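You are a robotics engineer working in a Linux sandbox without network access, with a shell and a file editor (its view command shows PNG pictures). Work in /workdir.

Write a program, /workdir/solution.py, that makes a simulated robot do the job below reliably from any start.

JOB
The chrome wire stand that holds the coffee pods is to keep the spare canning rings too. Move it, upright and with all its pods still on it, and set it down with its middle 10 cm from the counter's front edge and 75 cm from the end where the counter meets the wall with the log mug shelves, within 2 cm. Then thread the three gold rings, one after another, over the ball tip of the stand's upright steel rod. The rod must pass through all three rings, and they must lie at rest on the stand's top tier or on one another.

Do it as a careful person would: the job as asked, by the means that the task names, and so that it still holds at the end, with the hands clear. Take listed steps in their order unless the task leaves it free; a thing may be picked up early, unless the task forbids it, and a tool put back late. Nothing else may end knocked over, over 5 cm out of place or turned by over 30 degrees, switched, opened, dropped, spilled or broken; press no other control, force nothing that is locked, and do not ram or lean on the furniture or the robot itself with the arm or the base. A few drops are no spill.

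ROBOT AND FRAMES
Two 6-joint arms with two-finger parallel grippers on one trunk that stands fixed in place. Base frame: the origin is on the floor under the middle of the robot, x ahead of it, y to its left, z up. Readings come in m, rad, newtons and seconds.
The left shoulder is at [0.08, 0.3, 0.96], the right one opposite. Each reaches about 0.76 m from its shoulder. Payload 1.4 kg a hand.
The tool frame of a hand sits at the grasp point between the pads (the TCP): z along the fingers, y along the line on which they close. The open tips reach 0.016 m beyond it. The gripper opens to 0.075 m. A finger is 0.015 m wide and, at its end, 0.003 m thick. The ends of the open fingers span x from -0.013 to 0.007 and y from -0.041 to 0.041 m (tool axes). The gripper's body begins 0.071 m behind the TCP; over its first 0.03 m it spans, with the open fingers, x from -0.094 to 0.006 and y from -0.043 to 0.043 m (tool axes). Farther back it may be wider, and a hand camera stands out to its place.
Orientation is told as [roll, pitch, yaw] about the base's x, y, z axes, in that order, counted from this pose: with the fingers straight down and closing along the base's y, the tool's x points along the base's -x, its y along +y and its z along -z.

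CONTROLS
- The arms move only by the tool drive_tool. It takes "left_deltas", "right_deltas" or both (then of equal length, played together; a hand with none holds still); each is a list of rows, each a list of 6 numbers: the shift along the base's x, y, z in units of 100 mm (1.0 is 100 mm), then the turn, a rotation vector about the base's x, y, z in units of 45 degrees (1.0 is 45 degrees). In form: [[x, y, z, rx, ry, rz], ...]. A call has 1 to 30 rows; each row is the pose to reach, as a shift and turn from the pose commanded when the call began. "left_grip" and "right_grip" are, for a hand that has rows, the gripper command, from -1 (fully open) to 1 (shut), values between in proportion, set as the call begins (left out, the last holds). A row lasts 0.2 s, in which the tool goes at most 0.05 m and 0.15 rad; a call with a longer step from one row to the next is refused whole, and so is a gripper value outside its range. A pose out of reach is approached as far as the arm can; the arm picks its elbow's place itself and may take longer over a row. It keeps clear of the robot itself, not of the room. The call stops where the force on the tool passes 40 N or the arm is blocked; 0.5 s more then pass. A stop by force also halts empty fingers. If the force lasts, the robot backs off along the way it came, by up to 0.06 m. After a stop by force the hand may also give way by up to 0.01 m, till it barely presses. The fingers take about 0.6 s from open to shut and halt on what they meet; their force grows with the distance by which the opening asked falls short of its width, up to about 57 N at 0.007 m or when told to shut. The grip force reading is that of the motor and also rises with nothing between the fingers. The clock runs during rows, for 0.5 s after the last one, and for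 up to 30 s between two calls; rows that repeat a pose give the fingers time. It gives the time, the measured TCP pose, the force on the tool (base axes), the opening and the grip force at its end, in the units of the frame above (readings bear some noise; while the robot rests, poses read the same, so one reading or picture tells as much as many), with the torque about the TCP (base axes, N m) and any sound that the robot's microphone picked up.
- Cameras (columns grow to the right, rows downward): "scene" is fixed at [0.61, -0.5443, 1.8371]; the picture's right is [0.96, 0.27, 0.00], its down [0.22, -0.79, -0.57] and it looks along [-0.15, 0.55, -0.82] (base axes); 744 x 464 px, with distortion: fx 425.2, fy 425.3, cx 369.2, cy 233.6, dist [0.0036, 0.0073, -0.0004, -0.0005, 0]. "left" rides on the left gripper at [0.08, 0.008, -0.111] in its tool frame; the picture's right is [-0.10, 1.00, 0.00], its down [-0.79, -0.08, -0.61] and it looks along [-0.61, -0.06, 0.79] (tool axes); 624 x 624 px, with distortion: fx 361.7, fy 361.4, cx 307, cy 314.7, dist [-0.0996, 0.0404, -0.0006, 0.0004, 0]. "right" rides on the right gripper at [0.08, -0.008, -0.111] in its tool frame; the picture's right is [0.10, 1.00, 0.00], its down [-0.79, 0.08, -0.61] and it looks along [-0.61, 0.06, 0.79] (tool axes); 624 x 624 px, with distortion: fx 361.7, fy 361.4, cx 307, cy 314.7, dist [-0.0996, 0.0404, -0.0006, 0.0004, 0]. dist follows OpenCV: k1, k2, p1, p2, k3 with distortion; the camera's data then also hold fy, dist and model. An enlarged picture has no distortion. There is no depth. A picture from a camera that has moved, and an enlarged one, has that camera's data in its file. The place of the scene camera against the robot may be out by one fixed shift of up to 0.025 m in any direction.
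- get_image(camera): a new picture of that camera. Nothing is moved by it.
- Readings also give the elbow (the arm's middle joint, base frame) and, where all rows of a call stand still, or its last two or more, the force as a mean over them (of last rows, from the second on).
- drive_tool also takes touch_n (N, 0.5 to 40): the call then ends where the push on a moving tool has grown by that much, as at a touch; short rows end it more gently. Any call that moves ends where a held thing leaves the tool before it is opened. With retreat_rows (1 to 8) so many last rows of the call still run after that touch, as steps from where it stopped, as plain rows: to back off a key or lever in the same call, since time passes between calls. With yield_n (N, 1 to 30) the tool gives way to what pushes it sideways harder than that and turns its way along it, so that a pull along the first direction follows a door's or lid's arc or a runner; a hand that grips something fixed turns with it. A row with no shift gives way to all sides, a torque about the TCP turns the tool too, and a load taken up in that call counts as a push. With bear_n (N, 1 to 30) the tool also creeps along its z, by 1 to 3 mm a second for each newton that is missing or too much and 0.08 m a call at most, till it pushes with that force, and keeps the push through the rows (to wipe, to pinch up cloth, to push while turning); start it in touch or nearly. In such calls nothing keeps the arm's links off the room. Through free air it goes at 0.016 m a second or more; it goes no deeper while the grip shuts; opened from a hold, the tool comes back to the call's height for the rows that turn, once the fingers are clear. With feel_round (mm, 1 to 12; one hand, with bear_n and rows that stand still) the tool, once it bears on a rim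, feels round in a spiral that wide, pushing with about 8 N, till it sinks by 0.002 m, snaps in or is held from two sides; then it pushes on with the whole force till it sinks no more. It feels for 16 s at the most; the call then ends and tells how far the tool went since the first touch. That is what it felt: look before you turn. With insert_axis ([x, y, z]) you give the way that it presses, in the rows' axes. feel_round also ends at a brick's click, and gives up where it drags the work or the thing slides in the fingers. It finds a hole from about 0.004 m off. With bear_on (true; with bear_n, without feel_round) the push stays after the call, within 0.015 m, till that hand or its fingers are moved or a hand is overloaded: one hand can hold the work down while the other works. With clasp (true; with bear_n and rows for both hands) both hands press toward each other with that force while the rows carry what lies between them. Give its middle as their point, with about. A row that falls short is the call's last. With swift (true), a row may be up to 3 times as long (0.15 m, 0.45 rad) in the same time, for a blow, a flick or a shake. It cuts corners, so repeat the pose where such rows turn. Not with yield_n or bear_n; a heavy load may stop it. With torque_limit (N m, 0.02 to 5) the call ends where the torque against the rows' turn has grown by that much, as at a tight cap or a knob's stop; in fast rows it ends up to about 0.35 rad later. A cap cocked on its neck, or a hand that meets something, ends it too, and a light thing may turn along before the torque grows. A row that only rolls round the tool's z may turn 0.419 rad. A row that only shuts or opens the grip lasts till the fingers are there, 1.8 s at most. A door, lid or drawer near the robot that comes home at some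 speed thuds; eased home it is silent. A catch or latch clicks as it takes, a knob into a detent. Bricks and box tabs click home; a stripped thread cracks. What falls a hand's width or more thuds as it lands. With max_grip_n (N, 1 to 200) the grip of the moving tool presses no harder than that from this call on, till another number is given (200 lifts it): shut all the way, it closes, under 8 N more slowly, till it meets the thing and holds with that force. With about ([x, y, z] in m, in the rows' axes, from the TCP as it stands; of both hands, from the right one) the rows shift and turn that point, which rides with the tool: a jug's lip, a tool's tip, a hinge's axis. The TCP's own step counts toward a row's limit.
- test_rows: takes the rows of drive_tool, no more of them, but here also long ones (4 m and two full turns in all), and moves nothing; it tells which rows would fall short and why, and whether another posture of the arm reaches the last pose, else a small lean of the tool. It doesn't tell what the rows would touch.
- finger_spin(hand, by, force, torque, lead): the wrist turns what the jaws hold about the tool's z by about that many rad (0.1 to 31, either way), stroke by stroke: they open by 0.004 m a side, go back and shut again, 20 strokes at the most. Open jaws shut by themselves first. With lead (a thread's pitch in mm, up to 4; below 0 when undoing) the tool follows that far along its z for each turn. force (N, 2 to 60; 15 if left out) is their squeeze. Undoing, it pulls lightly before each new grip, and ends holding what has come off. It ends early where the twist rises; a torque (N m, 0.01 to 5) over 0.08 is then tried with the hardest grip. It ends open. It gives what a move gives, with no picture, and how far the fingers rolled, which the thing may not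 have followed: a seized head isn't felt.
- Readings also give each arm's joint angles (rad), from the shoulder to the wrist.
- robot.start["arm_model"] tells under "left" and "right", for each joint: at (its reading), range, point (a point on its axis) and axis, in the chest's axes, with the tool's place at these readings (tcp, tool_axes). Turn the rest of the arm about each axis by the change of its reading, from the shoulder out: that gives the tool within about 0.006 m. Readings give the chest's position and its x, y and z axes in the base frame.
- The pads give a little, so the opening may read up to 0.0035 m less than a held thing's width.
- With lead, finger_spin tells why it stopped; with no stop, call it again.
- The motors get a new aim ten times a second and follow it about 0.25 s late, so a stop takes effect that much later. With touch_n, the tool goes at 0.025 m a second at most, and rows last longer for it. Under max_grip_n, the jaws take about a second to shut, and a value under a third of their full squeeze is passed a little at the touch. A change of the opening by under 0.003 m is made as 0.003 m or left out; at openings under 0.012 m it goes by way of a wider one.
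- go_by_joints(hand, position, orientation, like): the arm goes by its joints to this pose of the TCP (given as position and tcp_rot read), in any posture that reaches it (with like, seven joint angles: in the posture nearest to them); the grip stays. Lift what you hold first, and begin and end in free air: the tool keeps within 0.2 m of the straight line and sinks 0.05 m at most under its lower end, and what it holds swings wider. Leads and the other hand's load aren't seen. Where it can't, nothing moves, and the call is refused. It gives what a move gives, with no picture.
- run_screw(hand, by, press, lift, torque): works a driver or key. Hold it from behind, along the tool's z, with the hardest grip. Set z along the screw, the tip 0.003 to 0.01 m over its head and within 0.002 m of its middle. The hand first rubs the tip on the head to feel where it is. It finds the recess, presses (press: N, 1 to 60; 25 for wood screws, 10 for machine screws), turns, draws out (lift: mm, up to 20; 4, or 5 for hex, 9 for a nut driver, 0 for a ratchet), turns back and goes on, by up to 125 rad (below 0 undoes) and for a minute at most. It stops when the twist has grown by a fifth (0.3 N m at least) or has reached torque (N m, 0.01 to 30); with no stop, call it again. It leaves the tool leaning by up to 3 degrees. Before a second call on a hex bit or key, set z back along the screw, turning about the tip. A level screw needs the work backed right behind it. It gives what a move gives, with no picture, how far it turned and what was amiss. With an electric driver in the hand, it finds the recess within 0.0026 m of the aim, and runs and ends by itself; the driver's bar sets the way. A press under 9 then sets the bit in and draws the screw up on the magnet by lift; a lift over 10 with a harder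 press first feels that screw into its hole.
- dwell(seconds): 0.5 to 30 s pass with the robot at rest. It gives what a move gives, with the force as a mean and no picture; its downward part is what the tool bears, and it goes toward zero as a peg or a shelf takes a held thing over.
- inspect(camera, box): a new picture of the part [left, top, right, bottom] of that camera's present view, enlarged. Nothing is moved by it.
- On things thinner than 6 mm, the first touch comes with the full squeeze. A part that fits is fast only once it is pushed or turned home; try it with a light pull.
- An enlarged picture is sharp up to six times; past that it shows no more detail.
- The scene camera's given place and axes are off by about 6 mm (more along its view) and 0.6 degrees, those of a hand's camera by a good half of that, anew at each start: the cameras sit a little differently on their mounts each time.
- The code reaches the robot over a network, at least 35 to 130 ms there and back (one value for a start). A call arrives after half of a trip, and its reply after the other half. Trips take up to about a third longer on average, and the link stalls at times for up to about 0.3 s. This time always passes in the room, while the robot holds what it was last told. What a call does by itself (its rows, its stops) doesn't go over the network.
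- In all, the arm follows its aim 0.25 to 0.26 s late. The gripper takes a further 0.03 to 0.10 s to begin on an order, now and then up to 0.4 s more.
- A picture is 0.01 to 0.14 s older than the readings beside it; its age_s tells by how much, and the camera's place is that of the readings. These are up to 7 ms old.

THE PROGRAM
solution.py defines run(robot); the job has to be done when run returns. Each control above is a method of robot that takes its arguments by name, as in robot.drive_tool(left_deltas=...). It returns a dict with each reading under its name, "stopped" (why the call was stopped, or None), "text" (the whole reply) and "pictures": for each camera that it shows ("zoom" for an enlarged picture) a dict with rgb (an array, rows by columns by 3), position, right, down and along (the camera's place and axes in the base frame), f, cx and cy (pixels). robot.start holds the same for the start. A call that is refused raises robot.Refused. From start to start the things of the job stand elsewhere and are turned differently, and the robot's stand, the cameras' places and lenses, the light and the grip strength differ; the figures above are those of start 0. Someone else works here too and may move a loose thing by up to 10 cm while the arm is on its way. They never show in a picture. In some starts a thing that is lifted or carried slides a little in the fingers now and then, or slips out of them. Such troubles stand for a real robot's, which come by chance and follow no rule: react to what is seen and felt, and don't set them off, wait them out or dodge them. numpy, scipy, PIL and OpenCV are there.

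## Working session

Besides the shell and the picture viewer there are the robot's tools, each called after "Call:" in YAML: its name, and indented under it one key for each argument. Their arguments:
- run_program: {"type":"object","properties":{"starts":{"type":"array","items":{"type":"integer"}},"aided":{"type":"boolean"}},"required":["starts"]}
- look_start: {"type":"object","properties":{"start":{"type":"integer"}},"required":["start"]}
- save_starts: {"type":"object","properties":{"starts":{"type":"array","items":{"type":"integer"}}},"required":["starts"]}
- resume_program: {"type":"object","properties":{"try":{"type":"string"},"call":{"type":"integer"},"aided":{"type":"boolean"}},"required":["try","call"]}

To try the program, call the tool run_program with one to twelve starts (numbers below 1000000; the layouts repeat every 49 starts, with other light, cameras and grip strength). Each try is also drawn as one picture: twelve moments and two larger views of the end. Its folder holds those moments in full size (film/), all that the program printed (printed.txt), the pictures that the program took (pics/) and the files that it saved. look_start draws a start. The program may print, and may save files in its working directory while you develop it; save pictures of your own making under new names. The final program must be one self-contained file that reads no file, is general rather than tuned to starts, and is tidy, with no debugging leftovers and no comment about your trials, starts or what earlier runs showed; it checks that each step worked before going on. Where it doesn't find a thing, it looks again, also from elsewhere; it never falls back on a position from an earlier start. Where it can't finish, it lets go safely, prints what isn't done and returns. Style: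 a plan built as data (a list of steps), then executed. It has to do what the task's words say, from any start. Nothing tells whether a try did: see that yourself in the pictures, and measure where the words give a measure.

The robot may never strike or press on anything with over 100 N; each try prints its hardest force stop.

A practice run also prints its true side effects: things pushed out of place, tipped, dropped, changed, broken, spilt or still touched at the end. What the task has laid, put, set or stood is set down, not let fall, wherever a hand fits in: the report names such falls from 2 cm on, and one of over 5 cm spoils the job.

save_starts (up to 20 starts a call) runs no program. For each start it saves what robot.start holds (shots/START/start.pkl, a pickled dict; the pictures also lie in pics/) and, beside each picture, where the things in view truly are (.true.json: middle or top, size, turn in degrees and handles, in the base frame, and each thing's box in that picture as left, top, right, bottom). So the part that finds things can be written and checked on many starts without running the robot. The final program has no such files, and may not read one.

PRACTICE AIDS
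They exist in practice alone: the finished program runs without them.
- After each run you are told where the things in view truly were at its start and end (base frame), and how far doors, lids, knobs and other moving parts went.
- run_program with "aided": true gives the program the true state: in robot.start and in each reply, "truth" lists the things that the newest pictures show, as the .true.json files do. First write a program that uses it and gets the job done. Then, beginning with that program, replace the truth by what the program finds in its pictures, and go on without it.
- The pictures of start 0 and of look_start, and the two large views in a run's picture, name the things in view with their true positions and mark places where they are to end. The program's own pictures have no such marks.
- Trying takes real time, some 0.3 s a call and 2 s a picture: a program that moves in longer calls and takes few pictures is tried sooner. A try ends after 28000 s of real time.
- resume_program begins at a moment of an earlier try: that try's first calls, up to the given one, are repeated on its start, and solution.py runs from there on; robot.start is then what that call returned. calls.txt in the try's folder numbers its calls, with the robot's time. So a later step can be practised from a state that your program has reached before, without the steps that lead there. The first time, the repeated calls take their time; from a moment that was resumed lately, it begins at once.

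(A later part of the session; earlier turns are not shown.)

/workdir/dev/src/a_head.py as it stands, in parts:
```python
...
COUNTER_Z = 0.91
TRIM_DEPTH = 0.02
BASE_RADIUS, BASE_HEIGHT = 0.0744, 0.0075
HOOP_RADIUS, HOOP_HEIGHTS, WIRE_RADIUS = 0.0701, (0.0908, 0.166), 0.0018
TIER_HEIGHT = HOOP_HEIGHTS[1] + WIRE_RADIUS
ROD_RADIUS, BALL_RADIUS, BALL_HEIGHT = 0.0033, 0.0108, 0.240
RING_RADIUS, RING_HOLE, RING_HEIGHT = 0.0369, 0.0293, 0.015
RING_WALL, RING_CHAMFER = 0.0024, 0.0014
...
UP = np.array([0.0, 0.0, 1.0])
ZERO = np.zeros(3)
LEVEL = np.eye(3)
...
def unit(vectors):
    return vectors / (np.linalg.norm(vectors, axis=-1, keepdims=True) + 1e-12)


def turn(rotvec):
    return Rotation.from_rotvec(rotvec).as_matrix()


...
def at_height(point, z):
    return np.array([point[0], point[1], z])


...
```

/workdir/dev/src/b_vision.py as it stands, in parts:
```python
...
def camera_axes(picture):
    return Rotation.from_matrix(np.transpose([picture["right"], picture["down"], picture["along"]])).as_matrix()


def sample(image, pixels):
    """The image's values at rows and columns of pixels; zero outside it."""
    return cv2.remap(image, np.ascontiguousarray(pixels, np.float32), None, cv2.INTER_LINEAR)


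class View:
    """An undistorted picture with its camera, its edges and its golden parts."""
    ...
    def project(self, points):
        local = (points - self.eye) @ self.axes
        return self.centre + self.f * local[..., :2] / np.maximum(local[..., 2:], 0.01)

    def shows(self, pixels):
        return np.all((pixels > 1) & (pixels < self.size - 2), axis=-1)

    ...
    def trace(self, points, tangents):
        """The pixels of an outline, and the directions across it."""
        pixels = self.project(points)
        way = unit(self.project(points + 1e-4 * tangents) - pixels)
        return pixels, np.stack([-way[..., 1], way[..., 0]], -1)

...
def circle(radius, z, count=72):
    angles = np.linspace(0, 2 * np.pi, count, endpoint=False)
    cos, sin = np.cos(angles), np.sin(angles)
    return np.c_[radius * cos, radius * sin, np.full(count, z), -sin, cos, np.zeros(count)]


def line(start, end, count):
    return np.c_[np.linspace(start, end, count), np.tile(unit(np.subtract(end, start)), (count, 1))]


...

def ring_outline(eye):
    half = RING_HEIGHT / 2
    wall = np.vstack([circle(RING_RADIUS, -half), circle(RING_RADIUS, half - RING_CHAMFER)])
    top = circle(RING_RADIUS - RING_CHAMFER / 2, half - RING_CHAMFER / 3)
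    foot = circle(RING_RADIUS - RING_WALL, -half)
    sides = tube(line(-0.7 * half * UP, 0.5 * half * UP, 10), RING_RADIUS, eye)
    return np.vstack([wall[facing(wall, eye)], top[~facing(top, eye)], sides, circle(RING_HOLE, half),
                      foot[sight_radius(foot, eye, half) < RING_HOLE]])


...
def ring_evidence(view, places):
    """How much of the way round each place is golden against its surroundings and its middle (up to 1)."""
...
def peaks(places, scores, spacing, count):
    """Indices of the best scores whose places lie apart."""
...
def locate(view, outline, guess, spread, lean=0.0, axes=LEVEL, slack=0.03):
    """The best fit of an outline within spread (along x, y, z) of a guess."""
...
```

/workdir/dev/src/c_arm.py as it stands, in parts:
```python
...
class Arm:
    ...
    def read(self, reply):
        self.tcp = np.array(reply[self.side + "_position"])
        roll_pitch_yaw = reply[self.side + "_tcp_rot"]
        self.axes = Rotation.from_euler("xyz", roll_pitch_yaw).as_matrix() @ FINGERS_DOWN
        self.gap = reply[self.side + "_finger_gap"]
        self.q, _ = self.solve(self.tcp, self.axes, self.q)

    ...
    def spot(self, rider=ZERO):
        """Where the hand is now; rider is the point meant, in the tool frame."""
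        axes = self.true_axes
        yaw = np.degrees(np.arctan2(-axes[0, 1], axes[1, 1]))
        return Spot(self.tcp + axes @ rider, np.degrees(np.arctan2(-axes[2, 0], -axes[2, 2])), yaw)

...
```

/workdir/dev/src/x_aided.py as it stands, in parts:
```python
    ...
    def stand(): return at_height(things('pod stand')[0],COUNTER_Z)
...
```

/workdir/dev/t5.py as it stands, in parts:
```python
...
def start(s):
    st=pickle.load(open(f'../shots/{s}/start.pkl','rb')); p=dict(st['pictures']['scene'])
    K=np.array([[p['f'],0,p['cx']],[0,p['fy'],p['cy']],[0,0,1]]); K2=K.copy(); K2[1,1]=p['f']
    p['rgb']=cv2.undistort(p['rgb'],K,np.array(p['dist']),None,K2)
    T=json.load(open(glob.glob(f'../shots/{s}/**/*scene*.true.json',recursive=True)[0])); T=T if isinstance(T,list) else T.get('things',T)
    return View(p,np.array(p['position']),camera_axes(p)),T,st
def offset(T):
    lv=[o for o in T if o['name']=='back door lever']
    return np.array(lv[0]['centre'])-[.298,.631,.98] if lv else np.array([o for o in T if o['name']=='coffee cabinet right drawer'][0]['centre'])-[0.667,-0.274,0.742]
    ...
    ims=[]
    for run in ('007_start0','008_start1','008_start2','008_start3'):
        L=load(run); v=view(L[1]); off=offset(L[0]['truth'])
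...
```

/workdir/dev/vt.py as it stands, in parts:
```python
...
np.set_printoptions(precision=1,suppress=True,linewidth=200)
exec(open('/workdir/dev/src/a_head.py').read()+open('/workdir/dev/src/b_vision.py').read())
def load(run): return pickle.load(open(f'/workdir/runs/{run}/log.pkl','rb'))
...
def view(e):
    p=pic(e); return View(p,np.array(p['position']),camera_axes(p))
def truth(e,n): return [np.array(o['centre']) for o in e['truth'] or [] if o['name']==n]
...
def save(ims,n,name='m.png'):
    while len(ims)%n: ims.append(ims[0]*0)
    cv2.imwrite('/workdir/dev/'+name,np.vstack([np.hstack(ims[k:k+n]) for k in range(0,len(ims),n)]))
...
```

```bash
cd /workdir/dev/src; python3 - <<'E'
s=open('b_vision.py').read()
s=s.replace('''def ring_outline(eye):
    half = RING_HEIGHT / 2
''','''def ring_outline(eye):
    if eye[2] < 0:
        return ring_outline(eye * [1, 1, -1]) * [1, 1, -1, 1, 1, -1]
    half = RING_HEIGHT / 2
''')
s=s.rstrip()+'''


def ring_candidates(view):
    """Places on the counter where the picture may show a ring."""
    xs, ys = (np.arange(low, high, 0.005) for low, high in COUNTER_SPAN)
    places = np.stack(np.meshgrid(xs, ys, [COUNTER_Z + RING_HEIGHT / 2]), -1).reshape(-1, 3)
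    scores = ring_evidence(view, places)
    return [places[i] for i in peaks(places, scores, 0.05, 6) if scores[i] > 0.55]


def count_pods(view, stand):
    """How many green-rimmed lids show on the stand's base."""
    red, green, blue = cv2.split(view.rgb)
    greenish = (green - np.maximum(red, blue) > 0.02 * (red + green + blue + 20)).astype(np.float32)
    lids = np.vstack([circle(radius, POD_TOP, 120)[:, :3] for radius in np.arange(0.03, 0.062, 0.002)])
    rims = (lids[:, None] + circle(POD_RIM, 0, 36)[:, :3]) @ stand.axes.T + stand.place
    scores = sample(greenish, view.project(rims)).mean(1)
    return sum(scores[i] > 0.3 for i in peaks(lids, scores, 2 * POD_RIM, 6))


def counter_boundary(view, starts, ends, inward):
    """Of many lines, the one that best has counter on its inward side and something else beyond.

    Gives its index and the share of its length that bears it out.
    """
    red, _, blue = cv2.split(view.rgb + 10)
    shades = np.dstack([np.log(blue), np.log(blue / red)])
    patch = np.stack(np.meshgrid(*(np.linspace(*span, 30) for span in COUNTER_SPAN), [COUNTER_Z]), -1)
    pixels = view.project(patch.reshape(-1, 3))
    seen = sample(shades, pixels[view.shows(pixels)][None])[0]
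    usual = np.median(seen[seen[:, 0] >= np.percentile(seen[:, 0], 70)], axis=0)
    counter = np.clip((shades - usual + [1.3, 0.6]) / [0.6, 0.3], 0, 1).min(2).astype(np.float32)
    points = np.linspace(starts, ends, 100, axis=1)
    pixels, across = view.trace(points, unit(ends - starts)[:, None])
    across *= np.sign(((view.project(points + 0.001 * inward) - pixels) * across).sum(2, keepdims=True))
    steps = [sample(counter, pixels + far * across) - sample(counter, pixels - far * across) for far in (1, 2, 4)]
    shown = view.shows(pixels + 4 * across) & view.shows(pixels - 4 * across)
    scores = (np.mean(steps, axis=0) * shown).sum(1) / np.maximum(shown.sum(1), 40)
    return int(scores.argmax()), float(scores.max())


class Camera:
    """Takes enlarged pictures. A hand camera's eye and axes are kept in the tool frame."""

    def __init__(self, robot, name, arm=None):
        self.robot, self.name, self.arm = robot, name, arm
        picture = robot.start["pictures"][name]
        self.f, self.centre = picture["f"], np.array([picture["cx"], picture["cy"]])
        self.size = np.array(picture["rgb"].shape[1::-1])
        self.eye, self.axes = np.array(picture["position"]), camera_axes(picture)
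        if arm:
            self.eye, self.axes = arm.axes.T @ (self.eye - arm.tcp), arm.axes.T @ self.axes

    def pose(self):
        if self.arm is None:
            return self.eye, self.axes
        return self.arm.spot(self.eye).point, self.arm.true_axes @ self.axes

    def look(self, point=None, radius=0.0):
        """A picture of all within radius of a point, or of the whole view."""
        box = np.r_[0, 0, self.size]
        if point is not None:
            eye, axes = self.pose()
            local = (point - eye) @ axes
            scale = self.f / max(local[2], 0.05)
            half = np.clip(scale * radius, self.size.min() / 12, self.size.min() / 2)
            middle = np.clip(self.centre + scale * local[:2], half, self.size - half)
            box = np.r_[middle - half, middle + half]
        reply = self.robot.inspect(camera=self.name, box=[int(value) for value in box])
        if self.arm:
            self.arm.read(reply)
        return View(reply["pictures"]["zoom"], *self.pose())

    def level(self, sightings, heights):
        """Put the camera's pose right, given upright things and the heights of their places."""
        rows, misses = [np.diag([1 / 0.012, 1 / 0.012, 1 / 0.02])], [ZERO]
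        for (place, axes, _), height in zip(sightings, heights):
            x, y, _ = place - self.eye
            rows.append([[y / 0.003, -x / 0.003, 1 / 0.003], [0, 1 / 0.008, 0], [1 / 0.008, 0, 0]])
            misses.append([(height - place[2]) / 0.003, -axes[0, 2] / 0.008, axes[1, 2] / 0.008])
        about_x, about_y, rise = np.linalg.lstsq(np.vstack(rows), np.concatenate(misses), rcond=None)[0]
        self.eye, self.axes = self.eye + rise * UP, turn([about_x, about_y, 0]) @ self.axes


'''
open('b_vision.py','w').write(s)
s=open('a_head.py').read()
s=s.replace("TRIM_DEPTH = 0.02\n","COUNTER_SPAN = ((0.40, 0.90), (-0.70, 0.70))   # the x and y within which things are sought\nSLAB_THICKNESS, TRIM_DEPTH = 0.035, 0.02\nPOD_COUNT, POD_RIM, POD_TOP = 4, 0.0215, 0.052\n")
open('a_head.py','w').write(s)
E
cd ..; cat > t7.py <<'E'
from t5 import *
def lines(v,slab,mid=(0.6,0.0)):
    xs,dx=[a.ravel() for a in np.meshgrid(np.arange(.33,.62,.001),np.arange(-.04,.0401,.002))]
    z=np.where(v.eye[0]>xs,.91,.91-slab)
    A=np.c_[xs-dx,0*xs-.45,z]; B=np.c_[xs+dx,0*xs+.45,z]
    i,sc=counter_boundary(v,A,B,np.array([1.,0,0])); a,b=at_height(A[i],.91),at_height(B[i],.91); al=unit(a-b); inw=np.cross(UP,al)
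    P=b+np.arange(-.3,.25,.001)[:,None]*al
    j,sw=counter_boundary(v,P+.02*inw,P+.28*inw,al)
    return P[j]-.02*al,inw,al,sc,sw
class C(Camera):
    def __init__(s,v): s.eye,s.axes=v.eye,v.axes
if __name__=='__main__':
  for s in range(36):
    v,T,st=start(s); off=offset(T)
    # put the camera right with the true ring places, to test the lines alone
    tr=np.array([o['centre'] for o in T if o['name']=='canning ring']); St=np.array([o for o in T if o['name']=='pod stand'][0]['centre'])-[0,0,.1255]
    S=[locate(v,ring_outline,q,np.array([.06,.06,.0]),0,slack=np.array([.03,.03,1e-6])).place for q in tr]
    F=locate(v,stand_outline,St,np.array([.07,.07,.0]),0,slack=np.array([.03,.03,1e-6]))
    from scipy.optimize import least_squares
    X=np.vstack([tr,St+.12*UP]); uv=v.project(np.vstack([S,F.place+.12*UP])); e0,a0=v.eye,v.axes
    def f(x):
        v.eye=e0+x[:3]; v.axes=turn(x[3:])@a0; return np.r_[(v.project(X)-uv).ravel()/.5,x[:3]/.015,x[3:]/.01]
    r=least_squares(f,np.zeros(6),loss='soft_l1'); f(r.x)
    c,inw,al,sc,sw=lines(v,.035); G=c+.1*inw+.75*al
    print(s,'eye %.2f'%(v.eye[0]-off[0]),'goal err',((G-off-[.54,-.2,.91])*1000)[:2],'yaw %.1f  %.2f %.2f stand %.2f cost %.0f'%(np.degrees(inw[1]),sc,sw,F.score,r.cost))
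E
python3 t7.py
```

```text
0 eye 0.61 goal err [11.5 78.5] yaw 0.3  0.35 0.39 stand 0.28 cost 2
1 eye 1.05 goal err [ 21.9 -57.5] yaw 0.3  0.51 0.35 stand 0.30 cost 2
2 eye 0.47 goal err [ 13.4 105.4] yaw 0.3  0.33 0.32 stand 0.30 cost 0
3 eye 0.36 goal err [15.  8.] yaw 0.0  0.86 0.41 stand 0.28 cost 1
4 eye 0.49 goal err [13.  8.] yaw -0.0  0.37 0.26 stand 0.25 cost 1
5 eye 0.91 goal err [15.4 60.6] yaw -0.3  0.56 0.37 stand 0.31 cost 2
6 eye 0.92 goal err [18.  0.] yaw 0.0  0.63 0.30 stand 0.28 cost 2
7 eye 0.34 goal err [14. 80.] yaw -0.0  0.55 0.36 stand 0.32 cost 2
8 eye 1.03 goal err [15.6 62.5] yaw 0.3  0.34 0.46 stand 0.33 cost 6
9 eye 0.08 goal err [ 13. -18.] yaw 0.0  0.50 0.21 stand 0.23 cost 2
10 eye 0.16 goal err [12. 72.] yaw -0.0  0.58 0.22 stand 0.11 cost 2
11 eye 0.56 goal err [-29.2  -5.6] yaw 0.8  0.24 0.37 stand 0.34 cost 1
12 eye 0.87 goal err [ 17.7 125.6] yaw -0.3  0.50 0.33 stand 0.27 cost 1
13 eye 0.34 goal err [13.6 68.5] yaw 0.3  0.51 0.37 stand 0.22 cost 3
14 eye 0.04 goal err [ 16. -11.] yaw -0.0  0.50 0.30 stand 0.33 cost 1
15 eye 0.14 goal err [ 14. -13.] yaw -0.0  0.57 0.31 stand 0.24 cost 1
16 eye 0.17 goal err [12.6 63.6] yaw -0.3  0.58 0.42 stand 0.23 cost 3
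17 eye 0.28 goal err [ 14. 105.] yaw -0.0  0.49 0.29 stand 0.20 cost 1
18 eye 0.53 goal err [-36.4  77.4] yaw 1.3  0.33 0.38 stand 0.38 cost 1
19 eye 0.90 goal err [15.8 65.6] yaw -0.3  0.46 0.65 stand 0.46 cost 2
20 eye 0.69 goal err [ 16. 107.] yaw -0.0  0.41 0.46 stand 0.31 cost 0
21 eye 0.14 goal err [ 14.  150.4] yaw 0.3  0.61 0.27 stand 0.19 cost 0
22 eye -0.06 goal err [  16. -153.] yaw 0.0  0.53 0.19 stand 0.28 cost 1
23 eye 0.07 goal err [ 14. -30.] yaw -0.0  0.55 0.18 stand 0.26 cost 2
24 eye 0.09 goal err [14. -3.] yaw -0.0  0.73 0.45 stand 0.38 cost 2
25 eye 0.76 goal err [16.5 92.4] yaw 0.3  0.42 0.74 stand 0.40 cost 1
26 eye 0.40 goal err [13. 86.] yaw -0.0  0.71 0.44 stand 0.32 cost 1
27 eye 0.12 goal err [15. 90.] yaw 0.0  0.55 0.27 stand 0.32 cost 1
28 eye -0.05 goal err [14. 78.] yaw -0.0  0.68 0.30 stand 0.26 cost 0
29 eye 0.98 goal err [ 20. 118.] yaw -0.0  0.70 0.36 stand 0.23 cost 2
30 eye 0.12 goal err [ 15. -19.] yaw -0.0  0.59 0.20 stand 0.32 cost 0
31 eye 0.06 goal err [14. 88.] yaw -0.0  0.65 0.26 stand 0.27 cost 1
32 eye 0.19 goal err [14. -2.] yaw -0.0  0.65 0.42 stand 0.31 cost 1
33 eye 0.03 goal err [ 15.  -18.5] yaw 0.3  0.50 0.23 stand 0.27 cost 2
34 eye 0.51 goal err [16.9 93.3] yaw -5.1  0.22 0.37 stand 0.27 cost 1
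35 eye 0.18 goal err [14.5 81.5] yaw 0.3  0.59 0.42 stand 0.22 cost 0
```

```bash
cd /workdir/dev; cat > t8.py <<'E'
from t7 import *
ims=[]
for s in (0,20,14,9):
    v,T,st=start(s); off=offset(T)
    red, _, blue = cv2.split(v.rgb + 10)
    shades = np.dstack([np.log(blue), np.log(blue / red)])
    patch = np.stack(np.meshgrid(*(np.linspace(*span, 30) for span in COUNTER_SPAN), [COUNTER_Z]), -1)
    pixels = v.project(patch.reshape(-1, 3))
    seen = sample(shades, pixels[v.shows(pixels)][None])[0]
    usual = np.median(seen[seen[:, 0] >= np.percentile(seen[:, 0], 70)], axis=0); print(usual*100)
    counter = np.clip((shades - usual + [1.3, 0.6]) / [0.6, 0.3], 0, 1)
    im=np.ascontiguousarray(v.rgb[:,:,::-1].astype(np.uint8))
    for q in v.project(np.vstack([line([.44,-.5,.91],[.44,.53,.91],40),line([.44,.53,.91],[.75,.53,.91],15)])[:,:3]+off): cv2.circle(im,tuple(q.astype(int)),1,(255,255,0),-1)
    ims+=[im,(np.dstack([counter,counter.min(2)])*255).astype(np.uint8)]
save(ims,2)
E
python3 t8.py
```

```text
[527.7 -19.9]
[514.9 -20.3]
[504.9 -26.9]
[508.4 -30.3]
```

View /workdir/dev/m.png

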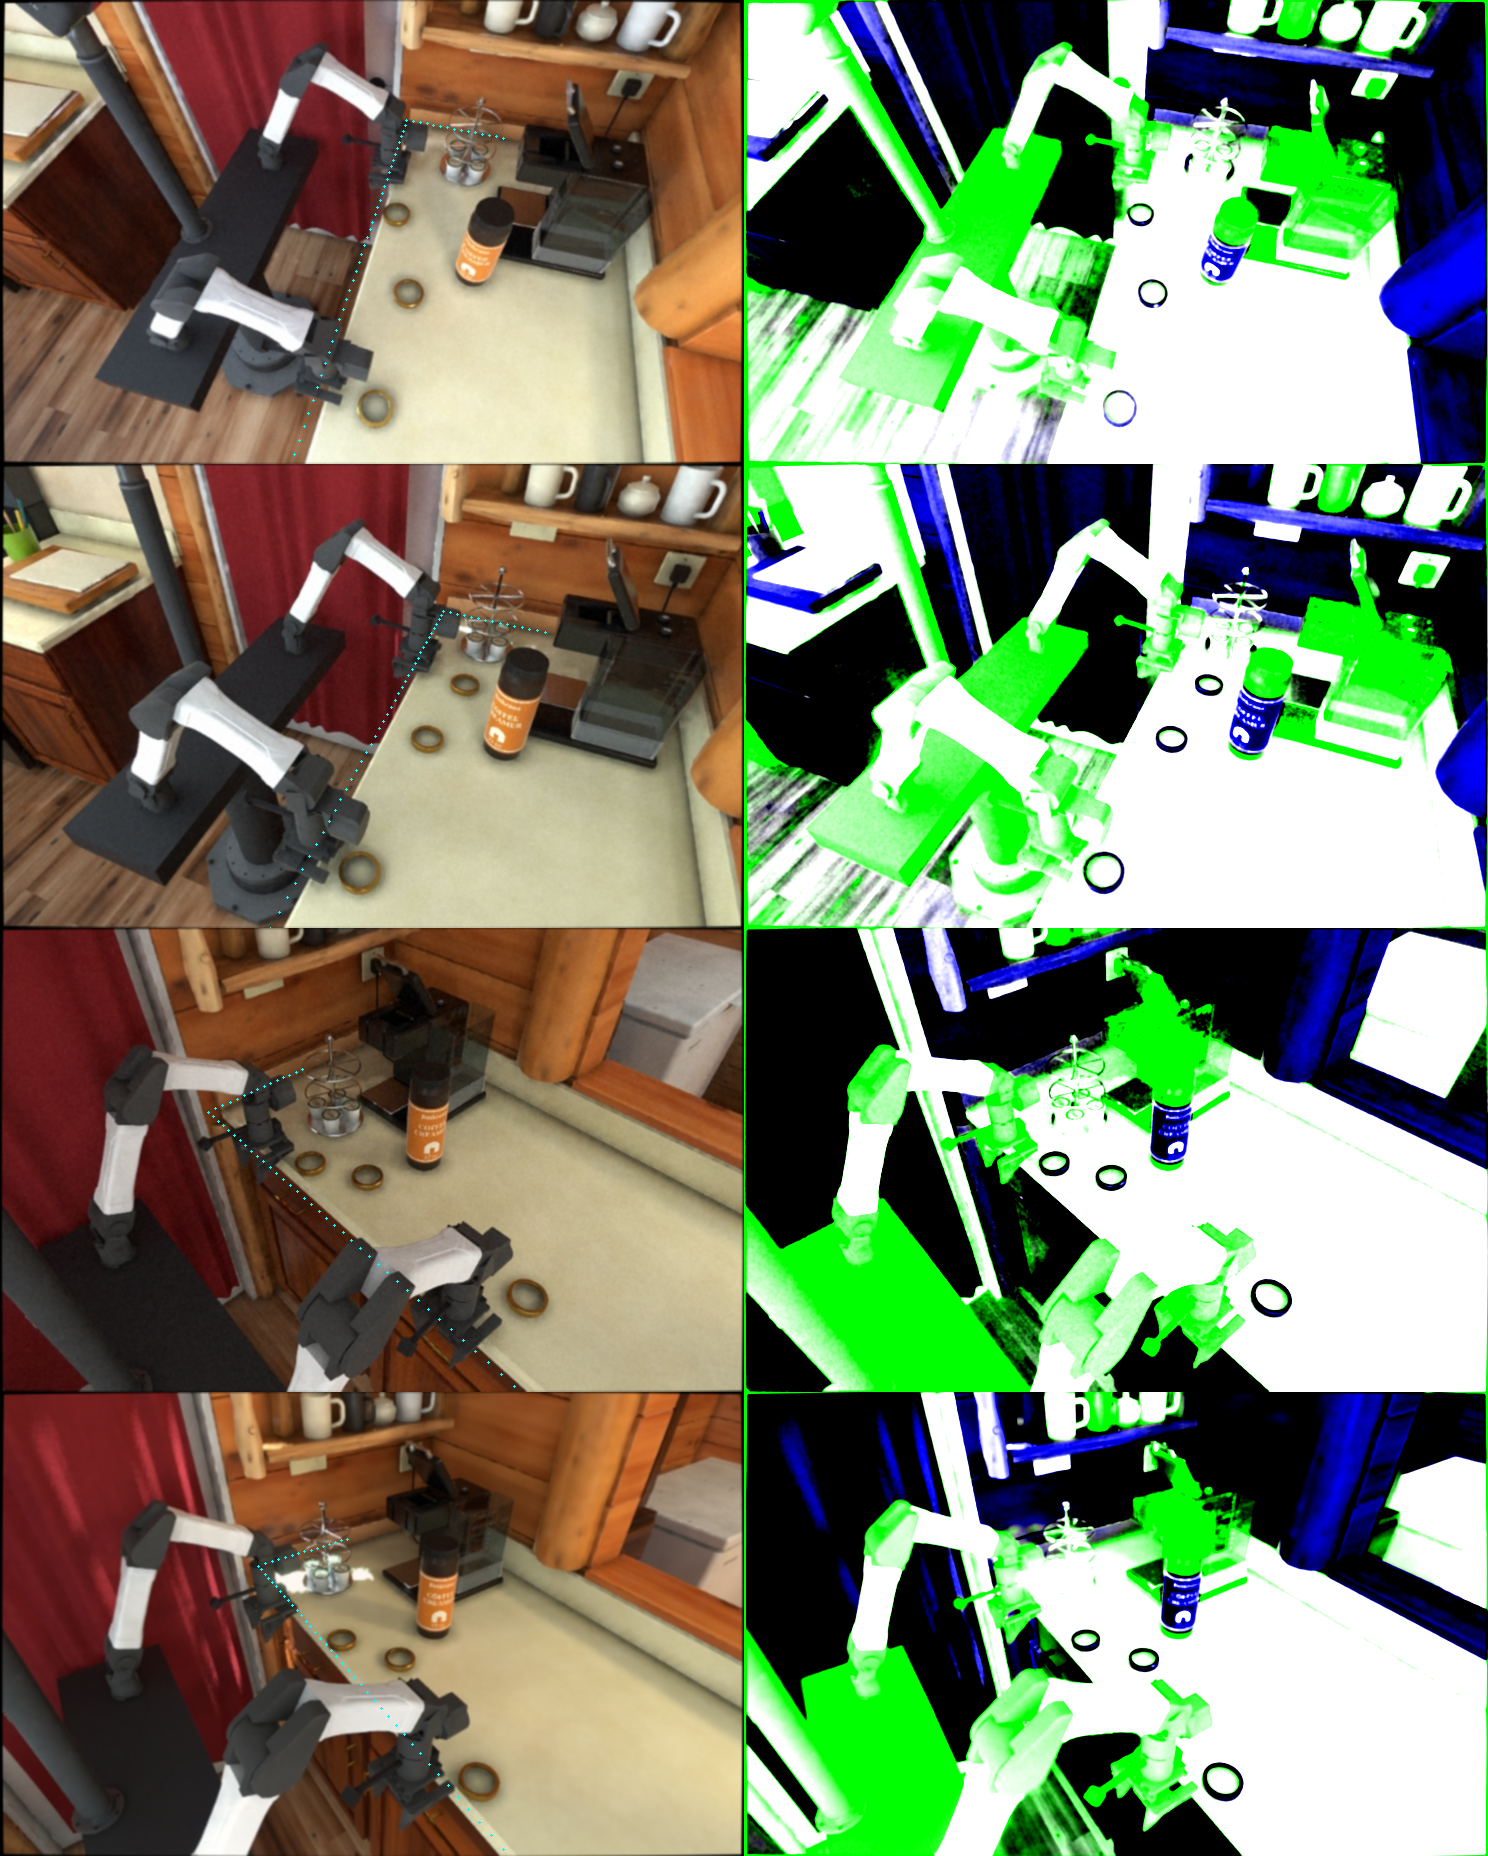

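```bash
cd /workdir; ls start0/pics shots/0 shots/0/pics; python3 - <<'E'
import json
print(json.load(open('shots/0/pics/000_scene.true.json'))) if 0 else 0
import glob
T=json.load(open(glob.glob('shots/0/**/*scene*.true.json',recursive=True)[0])); T=T if isinstance(T,list) else T.get('things',T)
for o in T: print({k:v for k,v in o.items() if k in('name','centre','size','handles')})
E
```

```text
shots/0:
pics
start.pkl

shots/0/pics:
000_left.json
000_left.png
000_left.true.json
000_right.json
000_right.png
000_right.true.json
000_scene.json
000_scene.png
000_scene.true.json

start0/pics:
000_left.json
000_left.png
000_right.json
000_right.png
000_scene.json
000_scene.png
{'name': 'pod stand', 'centre': [0.65, 0.38, 1.035], 'size': [0.15, 0.15, 0.251]}
{'name': 'canning ring', 'centre': [0.494, 0.154, 0.917], 'size': [0.074, 0.074, 0.015]}
{'name': 'canning ring', 'centre': [0.575, -0.071, 0.917], 'size': [0.074, 0.074, 0.015]}
{'name': 'canning ring', 'centre': [0.563, -0.345, 0.917], 'size': [0.074, 0.074, 0.015]}
{'name': 'coffee pod', 'centre': [0.619, 0.348, 0.94], 'size': [0.051, 0.051, 0.044]}
{'name': 'coffee pod', 'centre': [0.618, 0.411, 0.94], 'size': [0.051, 0.051, 0.044]}
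{'name': 'coffee pod', 'centre': [0.682, 0.349, 0.94], 'size': [0.051, 0.051, 0.044]}
{'name': 'coffee cabinet right drawer', 'centre': [0.667, -0.274, 0.742], 'handles': [[0.445, -0.274, 0.767]]}
{'name': 'coffee pod', 'centre': [0.681, 0.412, 0.94], 'size': [0.051, 0.051, 0.044]}
{'name': 'coffee cabinet left drawer', 'centre': [0.667, 0.242, 0.742], 'handles': [[0.445, 0.242, 0.767]]}
{'name': 'back door lever', 'centre': [0.298, 0.631, 0.98], 'handles': [[0.259, 0.568, 0.98], [0.259, 0.694, 0.98]]}
{'name': 'creamer canister', 'centre': [0.715, 0.03, 1.035], 'size': [0.086, 0.086, 0.25]}
```

View /workdir/start0/pics/000_scene.png

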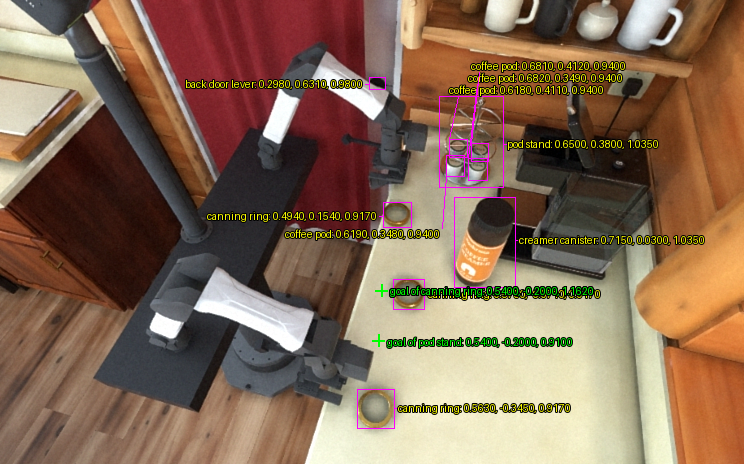

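```bash
cd /workdir/dev; cat > t9.py <<'E'
from t5 import *
from scipy.optimize import least_squares
ims=[]
for run in ('007_start0','008_start1','008_start2','008_start3'):
    L=load(run); off=offset(L[0]['truth']); A=[];B=[]
    for e in L:
        if e.get('tag') in('ring','stand','placed'):
            v=view(e)
            if e['tag']=='ring': T=min(truth(e,'canning ring'),key=lambda q:np.linalg.norm(v.project(q)-v.size/2))+[0,0,.0005]; s=locate(v,ring_outline,T,np.array([.03,.03,.02]),.02); A.append(s.place); B.append(T)
            else: T=truth(e,'pod stand')[0]-[0,0,.125]; s=locate(v,stand_outline,T,np.array([.03,.03,.02]),.02); A.append(s.place+.12*s.axes[:,2]); B.append(T+.12*UP)
    A,B=np.array(A),np.array(B); e0=v.eye.copy(); a0=v.axes.copy()
    def f(x,raw=False):
        P=(A-e0)@turn(x[3:]).T+e0+x[:3]; r=unit(P-e0); d=P-B; al=(d*r).sum(1)
        if raw: return al,np.linalg.norm(d-al[:,None]*r,axis=1)
        return np.r_[((d-al[:,None]*r)/.0005).ravel(),al/.004,x[:3]/.015,x[3:]/.01]
    x=least_squares(f,np.zeros(6)).x; print(run,'eye',e0-off,'corr',x[:3]*1000,np.degrees(x[3:]),'depth res',f(x,1)[0]*1000,'lat',f(x,1)[1]*1000)
    row=[]
    for tag,(X,Y) in (('edge',np.meshgrid(np.linspace(.41,.49,375),np.linspace(-.1,-.25,375))),('corner',np.meshgrid(np.linspace(.42,.72,375),np.linspace(.62,.47,375)))):
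        v=view([e for e in L if e.get('tag')==tag][0]); v.eye=e0+x[:3]; v.axes=turn(x[3:])@a0
        im=np.ascontiguousarray(sample(v.rgb,v.project(np.dstack([X,Y,0*X+.91])+off))[:,:,::-1].astype(np.uint8))
        if tag=='edge':
            for t in (.42,.43,.44,.45,.46,.47): u=int((t-.41)/.08*374); cv2.line(im,(u,0),(u,30),(255,255,0)); cv2.putText(im,str(t),(u-14,45),0,.4,(255,255,0))
        else:
            for t in (.51,.53,.55,.57): u=int((.62-t)/.15*374); cv2.line(im,(0,u),(90,u),(255,255,0)); cv2.putText(im,str(t),(0,u-2),0,.4,(255,255,0))
        row.append(im)
    ims.append(np.vstack(row))
save(ims,4)
E
python3 t9.py
```

```text
007_start0 eye [ 0.6 -0.5  1.8] corr [-1.1  6.8  9.5] [-0.2  0.4 -0.5] depth res [ 8.2  3.8  2.5 -2.2] lat [0.3 0.  0.  0.3]
008_start1 eye [ 1.  -0.6  1.6] corr [11.5 -0.3 10.8] [-0.2 -0.1 -0.1] depth res [ 1.3  4.8  3.3 -0.9  4.6] lat [0.2 0.1 0.1 0.5 0.3]
008_start2 eye [ 0.5 -0.8  1.7] corr [ 2.7 -1.7 11.7] [-0.2 -0.  -0.5] depth res [4.  8.5 4.7 0.6 4. ] lat [0.5 0.4 0.3 0.8 0.8]
008_start3 eye [ 0.4 -0.6  1.8] corr [-1.6  6.4  7.6] [-0.4 -0.   0.6] depth res [6.7 7.  2.8 2.3 3.8] lat [0.5 0.2 0.2 0.9 0.7]
```

View /workdir/dev/m.png

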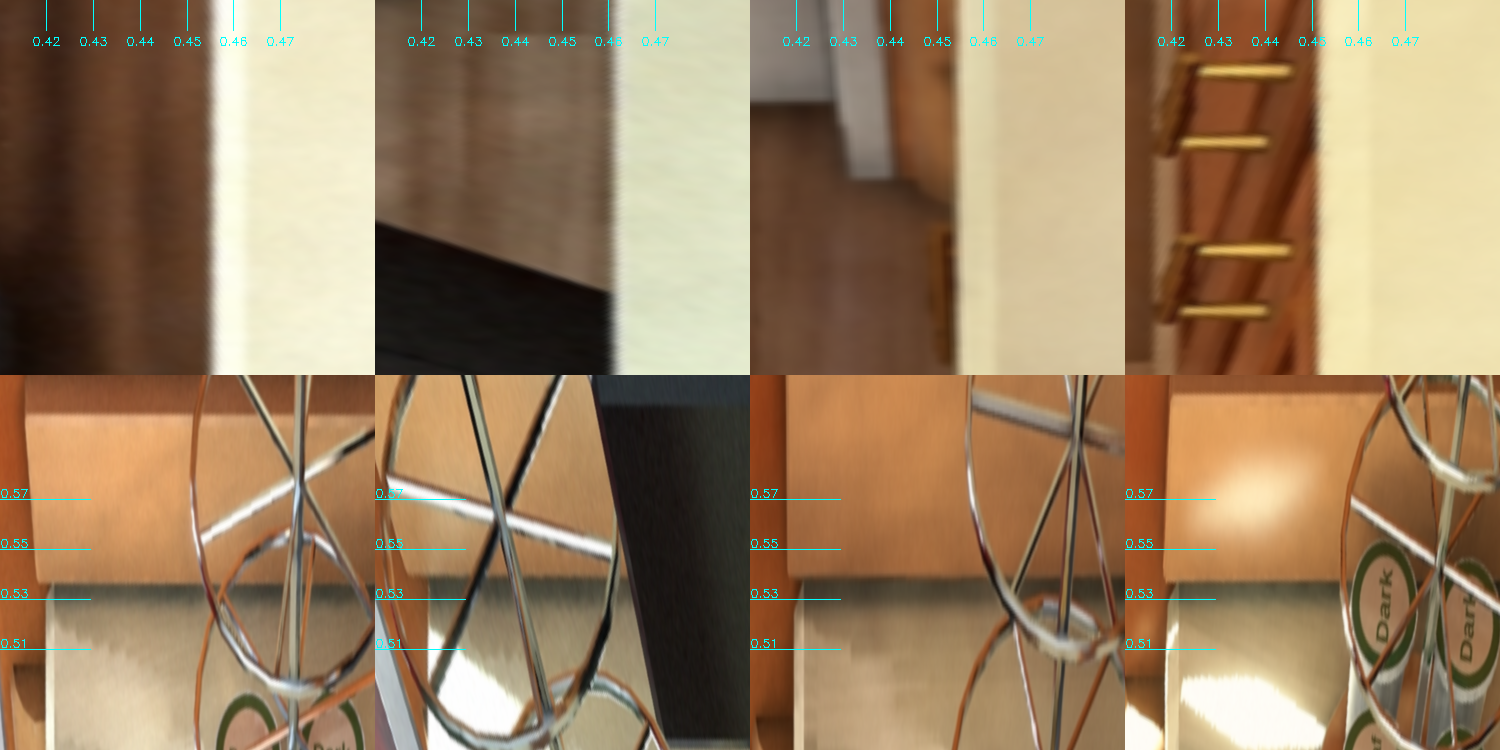

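```bash
cd /workdir/dev; cat > t10.py <<'E'
from t5 import *
from scipy.optimize import least_squares
def cal(s):
    v,T,st=start(s); off=offset(T)
    tr=np.array([o['centre'] for o in T if o['name']=='canning ring']); St=np.array([o for o in T if o['name']=='pod stand'][0]['centre'])-[0,0,.1255]
    S=[locate(v,ring_outline,q,np.array([.06,.06,.0]),0,slack=np.array([.03,.03,1e-6])).place for q in tr]
    F=locate(v,stand_outline,St,np.array([.07,.07,.0]),0,slack=np.array([.03,.03,1e-6]))
    X=np.vstack([tr,St+.12*UP]); uv=v.project(np.vstack([S,F.place+.12*UP])); e0,a0=v.eye,v.axes
    def f(x):
        v.eye=e0+x[:3]; v.axes=turn(x[3:])@a0; return np.r_[(v.project(X)-uv).ravel()/.5,x[:3]/.015,x[3:]/.01]
    r=least_squares(f,np.zeros(6),loss='soft_l1'); f(r.x); return v.eye,v.axes
if __name__=='__main__':
  P=[cal(s) for s in range(36)]; pickle.dump(P,open('cal.pkl','wb')); R=[]
  for s in range(36):
    v,T,st=start(s); off=offset(T); v.eye,v.axes=P[s]
    def col(a,b): c=sample(v.rgb,v.project(line(a,b,60)[:,:3]+off)[None])[0]+10; return np.median(np.log(c[:,1:]/c[:,:1]),axis=0)
    u=col([.6,-.4,.91],[.8,-.1,.91])
    R.append([col([.48,y,z],[.72,y,z])-u for y,z in((.5,.91),(.527,.91),(.53,.927),(.53,.955),(.55,1.0))])
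  R=np.array(R); np.set_printoptions(precision=2)
  for k in range(5): print(np.percentile(R[:,k,0],[0,10,50,90,100]),np.percentile(R[:,k,1],[0,10,50,90,100]))
E
python3 t10.py
```

```text
[-0.13 -0.12 -0.08 -0.01  0.12] [-0.2  -0.16 -0.13  0.16  0.27]
[-0.17 -0.14 -0.09  0.    0.01] [-0.26 -0.21 -0.13  0.14  0.2 ]
[-0.33 -0.31 -0.25 -0.08  0.03] [-0.56 -0.53 -0.42  0.01  0.24]
[-0.32 -0.29 -0.26 -0.15 -0.04] [-0.54 -0.51 -0.43 -0.19  0.09]
[-0.56 -0.54 -0.49 -0.37 -0.27] [-1.01 -0.96 -0.83 -0.5  -0.32]
```

```bash
cd /workdir/dev/src; python3 - <<'E'
s=open('b_vision.py').read()
a=s.index('def counter_boundary'); b=s.index('class Camera')
s=s[:a]+'''def counter_boundary(view, mix, starts, ends, inward):
    """Of many lines, the one across which the counter's colour ends: its index and its score (up to 1).

    mix weighs the logarithms of red, green and blue into a shade that is lower beyond the counter.
    """
    shade = np.log(view.rgb + 10) @ np.float32(mix)
    patch = view.project(grid(0.02, COUNTER_Z))
    usual = np.median(sample(shade, patch[view.shows(patch)][None]))
    points = np.linspace(starts, ends, 100, axis=1)
    pixels, across = view.trace(points, unit(ends - starts)[:, None])
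    across *= np.sign(((view.project(points + 0.001 * inward) - pixels) * across).sum(2, keepdims=True))
    steps = 0
    for far in (1, 2, 3):
        inside, outside = sample(shade, pixels + far * across), sample(shade, pixels - far * across)
        steps += np.tanh((inside - outside) / 0.3) * np.clip((inside - usual + 0.7) / 0.25, 0, 1) / 3
    shown = view.shows(pixels + 3 * across) & view.shows(pixels - 3 * across)
    scores = (steps * shown).sum(1) / np.maximum(shown.sum(1), 40)
    return int(scores.argmax()), float(scores.max())


def find_front_edge(view):
    """Two points of the slab's front edge, the one nearer the wall last, or None."""
    x, slant = (part.ravel() for part in np.meshgrid(np.arange(0.33, 0.62, 0.001), np.arange(-0.04, 0.041, 0.002)))
    z = COUNTER_Z - np.where(view.eye[0] > x, SLAB_CHAMFER, SLAB_THICKNESS)
    starts, ends = np.c_[x - slant, np.full_like(x, -0.45), z], np.c_[x + slant, np.full_like(x, 0.45), z]
    best, score = counter_boundary(view, (0, 0, 1), starts, ends, LEVEL[0])
    return (at_height(starts[best], COUNTER_Z), at_height(ends[best], COUNTER_Z)) if score > 0.3 else None


def find_wall(view, near, along):
    """The point of the front edge, near a given one, where the counter meets the wall, or None."""
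    places, inward = near + np.arange(-0.25, 0.25, 0.001)[:, None] * along, np.cross(UP, along)
    best, score = counter_boundary(view, (-2, 1, 1), places + 0.01 * inward, places + 0.27 * inward, along)
    return places[best] - TRIM_OVERHANG * along if score > 0.15 else None


'''+s[b:]
a=s.index('def ring_candidates'); b=s.index('def count_pods')
s=s[:a]+'''def grid(step, z):
    """Places all over the counter."""
    xs, ys = (np.arange(low, high, step) for low, high in COUNTER_SPAN)
    return np.stack(np.meshgrid(xs, ys, [z]), -1).reshape(-1, 3)


def ring_candidates(view):
    """Places on the counter where the picture may show a ring."""
    places = grid(0.005, COUNTER_Z + RING_HEIGHT / 2)
    scores = ring_evidence(view, places)
    return [places[i] for i in peaks(places, scores, 0.05, 6) if scores[i] > 0.55]


'''+s[b:]
open('b_vision.py','w').write(s)
s=open('a_head.py').read()
s=s.replace("SLAB_THICKNESS, TRIM_DEPTH = 0.035, 0.02","SLAB_THICKNESS, SLAB_CHAMFER, TRIM_OVERHANG = 0.035, 0.0075, 0.01\nHANDLES_PROUD = 0.015")
s=s.replace("0.0744, 0.0075","0.0742, 0.0075").replace("0.0701, (0.0908, 0.166)","0.0699, (0.0904, 0.1654)").replace("0.0108, 0.240","0.0108, 0.2393").replace("0.0369, 0.0293","0.0368, 0.0292")
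open('a_head.py','w').write(s)
E
cd ..; cat > t7.py <<'E'
from t5 import *
import vt
P=pickle.load(open('cal.pkl','rb')); cb=vt.counter_boundary; sc=[]
def spy(*a): r=cb(*a); sc.append(r[1]); return r
vt.counter_boundary=spy
for s in range(36):
    v,T,st=start(s); off=offset(T); v.eye,v.axes=P[s]
    a,b=find_front_edge(v); al=unit(a-b); c=find_wall(v,b-.1*al,al); inw=np.cross(UP,al)
    G=c+.0925*inw+.75*al if c is not None else off*np.nan
    print(s,'%.2f'%(v.eye[0]-off[0]),((G-off-[.5475,-.2,.91])*1000)[:2].round().tolist(),'%.2f %.2f'%tuple(sc[-2:]),end=' | ' if s%3<2 else '\n')
E
python3 t7.py
```

```text
0 0.61 [-2.0, -7.0] 0.64 0.63 | 1 1.05 [-1.0, 94.0] 0.80 0.45 | 2 0.47 [-0.0, -6.0] 0.45 0.56
3 0.36 [-1.0, -3.0] 0.91 0.62 | 4 0.49 [-0.0, -5.0] 0.59 0.76 | 5 0.91 [-2.0, -2.0] 0.74 0.71
6 0.92 [-0.0, 0.0] 0.98 0.72 | 7 0.34 [-2.0, -6.0] 0.58 0.51 | 8 1.03 [-2.0, -7.0] 0.73 0.55
9 0.08 [-0.0, -16.0] 0.52 0.46 | 10 0.16 [-1.0, 142.0] 0.63 0.36 | 11 0.56 [-1.0, -6.0] 0.51 0.80
12 0.87 [-1.0, -7.0] 0.73 0.63 | 13 0.34 [3.0, -7.0] 0.53 0.48 | 14 0.04 [4.0, -8.0] 0.57 0.47
15 0.14 [2.0, -10.0] 0.60 0.35 | 16 0.17 [1.0, -7.0] 0.74 0.62 | 17 0.28 [-1.0, 52.0] 0.55 0.58
18 0.53 [-0.0, -3.0] 0.80 0.81 | 19 0.90 [-1.0, -7.0] 0.85 0.80 | 20 0.69 [-1.0, -2.0] 0.65 0.75
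21 0.14 [-0.0, 75.0] 0.60 0.42 | 22 -0.06 [4.0, 4.0] 0.64 0.38 | 23 0.07 [1.0, -1.0] 0.57 0.42
24 0.09 [1.0, -9.0] 0.78 0.86 | 25 0.76 [-0.0, -7.0] 0.68 0.74 | 26 0.40 [-2.0, -7.0] 0.76 0.72
27 0.12 [0.0, 15.0] 0.59 0.36 | 28 -0.05 [-1.0, -6.0] 0.77 0.73 | 29 0.98 [3.0, 203.0] 0.86 0.50
30 0.12 [1.0, -10.0] 0.58 0.35 | 31 0.06 [2.0, -144.0] 0.71 0.35 | 32 0.19 [2.0, -3.0] 0.71 0.75
33 0.03 [2.0, -9.0] 0.55 0.38 | 34 0.51 [-0.0, -8.0] 0.56 0.73 | 35 0.18 [2.0, -0.0] 0.70 0.58
```

```bash
cd /workdir/dev/src; python3 - <<'E'
s=open('b_vision.py').read()
a=s.index('def counter_boundary'); b=s.index('class Camera')
s=s[:a]+'''def step_scores(view, mix, starts, ends, inward, darkest=0.7):
    """How clearly a shade drops across each of many lines (up to 1), going against inward.

    mix weighs the logarithms of red, green and blue into the shade. Before the drop it may lie
    below that of the counter by darkest.
    """
    shade = np.log(view.rgb + 10) @ np.float32(mix)
    patch = view.project(grid(0.02, COUNTER_Z))
    usual = np.median(sample(shade, patch[view.shows(patch)][None]))
    points = np.linspace(starts, ends, 100, axis=1)
    pixels, across = view.trace(points, unit(ends - starts)[:, None])
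    across *= np.sign(((view.project(points + 0.001 * inward) - pixels) * across).sum(2, keepdims=True))
    steps = 0
    for far in (1, 2, 3):
        inside, outside = sample(shade, pixels + far * across), sample(shade, pixels - far * across)
        steps += np.tanh((inside - outside) / 0.3) * np.clip((inside - usual + darkest) / 0.25, 0, 1) / 3
    shown = view.shows(pixels + 3 * across) & view.shows(pixels - 3 * across)
    return (steps * shown).sum(1) / np.maximum(shown.sum(1), 40)


def find_front_edge(view):
    """Two points of the slab's front edge, the one nearer the wall last, or None."""
    x, slant = (part.ravel() for part in np.meshgrid(np.arange(0.33, 0.62, 0.001), np.arange(-0.04, 0.041, 0.002)))
    z = COUNTER_Z - np.where(view.eye[0] > x, SLAB_CHAMFER, SLAB_THICKNESS)
    starts, ends = np.c_[x - slant, np.full_like(x, -0.45), z], np.c_[x + slant, np.full_like(x, 0.45), z]
    scores = step_scores(view, (0, 0, 1), starts, ends, LEVEL[0])
    best = scores.argmax()
    return (at_height(starts[best], COUNTER_Z), at_height(ends[best], COUNTER_Z)) if scores[best] > 0.3 else None


def find_wall(view, near, along):
    """The point of the front edge where it meets the wall, told by both edges of the wooden trim, or None."""
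    places, inward = near + np.arange(-0.25, 0.25, 0.001)[:, None] * along, np.cross(UP, along)
    lower, upper = (step_scores(view, (-2, 1, 1), places + z * UP, places + z * UP + 0.26 * inward, along, darkest)
                    for z, darkest in zip(TRIM_HEIGHTS, (0.7, 1.5)))
    scores = np.minimum(lower, upper + 0.1) + upper
    best = scores.argmax()
    return places[best] - TRIM_DEPTH * along if lower[best] > 0.1 and upper[best] > 0.2 else None


'''+s[b:]
open('b_vision.py','w').write(s)
s=open('a_head.py').read()
s=s.replace("SLAB_THICKNESS, SLAB_CHAMFER, TRIM_OVERHANG = 0.035, 0.0075, 0.01\nHANDLES_PROUD = 0.015","SLAB_THICKNESS, SLAB_CHAMFER, HANDLES_PROUD = 0.035, 0.0075, 0.015\nTRIM_DEPTH, TRIM_HEIGHTS = 0.02, (0.005, 0.06)")
open('a_head.py','w').write(s)
E
cd ..; cat > t7.py <<'E'
from t5 import *
import vt
P=pickle.load(open('cal.pkl','rb')); cb=vt.step_scores; sc=[]
def spy(*a): r=cb(*a); sc.append(r); return r
vt.step_scores=spy
def rep(v,w,off,s):
    a,b=find_front_edge(v); al=unit(a-b); c=find_wall(w,b,al); inw=np.cross(UP,al)
    G=c+.0925*inw+.75*al if c is not None else off*np.nan
    lo,up=sc[-2:]; t=np.minimum(lo,up+.1)+up; k=t.argmax(); t2=t.copy(); t2[max(k-20,0):k+20]=-9
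    print(s,((G-off-[.5475,-.2,.91])*1000)[:2].round().tolist(),'%.2f %.2f (%.2f/%.2f)'%(lo[k],up[k],t[k],t2.max()),end=' | ' if s%3<2 else '\n')
for s in range(36):
    v,T,st=start(s); off=offset(T); v.eye,v.axes=P[s]; rep(v,v,off,s)
for s,run in enumerate(('007_start0','008_start1','008_start2','008_start3')):
    L=load(run); v=view(L[1]); w=view(L[2]); off=offset(L[0]['truth']); v.eye,v.axes=w.eye,w.axes=P[s]; rep(v,w,off,s)
E
python3 t7.py
```

```text
0 [-2.0, 2.0] 0.59 0.65 (1.23/0.83) | 1 [-0.0, -6.0] 0.28 0.40 (0.68/0.50) | 2 [-0.0, -2.0] 0.53 0.53 (1.06/0.59)
3 [-1.0, 2.0] 0.60 0.67 (1.27/0.66) | 4 [-0.0, 4.0] 0.68 0.56 (1.23/1.03) | 5 [-2.0, 3.0] 0.71 0.61 (1.31/1.09)
6 [-0.0, 5.0] 0.74 0.51 (1.12/0.62) | 7 [-2.0, 4.0] 0.50 0.68 (1.18/0.76) | 8 [-2.0, 1.0] 0.52 0.75 (1.27/0.87)
9 [-0.0, -27.0] 0.42 0.37 (0.79/0.76) | 10 [-0.0, -11.0] 0.31 0.39 (0.70/0.63) | 11 [-1.0, -61.0] 0.42 0.80 (1.23/1.22)
12 [-1.0, 7.0] 0.50 0.69 (1.18/0.73) | 13 [3.0, 1.0] 0.45 0.75 (1.20/0.70) | 14 [4.0, -1.0] 0.47 0.44 (0.91/0.59)
15 [2.0, -4.0] 0.33 0.61 (0.94/0.61) | 16 [1.0, 2.0] 0.59 0.64 (1.23/0.86) | 17 [-1.0, 44.0] 0.46 0.36 (0.82/0.72)
18 [-0.0, 3.0] 0.78 0.82 (1.60/0.96) | 19 [-1.0, 0.0] 0.75 0.85 (1.60/0.85) | 20 [-1.0, 1.0] 0.73 0.68 (1.41/0.59)
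21 [-0.0, 0.0] 0.35 0.38 (0.73/0.64) | 22 [4.0, 9.0] 0.34 0.47 (0.81/0.66) | 23 [1.0, 5.0] 0.41 0.53 (0.94/0.49)
24 [1.0, 0.0] 0.82 0.92 (1.74/1.05) | 25 [-0.0, -2.0] 0.74 0.83 (1.56/0.99) | 26 [-2.0, -1.0] 0.71 0.73 (1.45/0.73)
27 [0.0, 17.0] 0.33 0.63 (0.96/0.70) | 28 [-1.0, 2.0] 0.68 0.63 (1.31/0.95) | 29 [3.0, 108.0] 0.40 0.42 (0.82/0.80)
30 [1.0, 1.0] 0.28 0.60 (0.88/0.59) | 31 [1.0, 15.0] 0.26 0.55 (0.81/0.73) | 32 [2.0, 1.0] 0.73 0.73 (1.46/0.93)
33 [2.0, -3.0] 0.35 0.49 (0.85/0.58) | 34 [-0.0, 5.0] 0.57 0.72 (1.30/0.92) | 35 [2.0, 1.0] 0.54 0.71 (1.25/0.96)
0 [-3.0, 1.0] 0.73 0.73 (1.47/0.88) | 1 [-0.0, -3.0] 0.44 0.55 (0.99/0.49) | 2 [1.0, -5.0] 0.71 0.68 (1.40/0.83)
3 [-0.0, -1.0] 0.52 0.54 (1.06/0.51) | 
```

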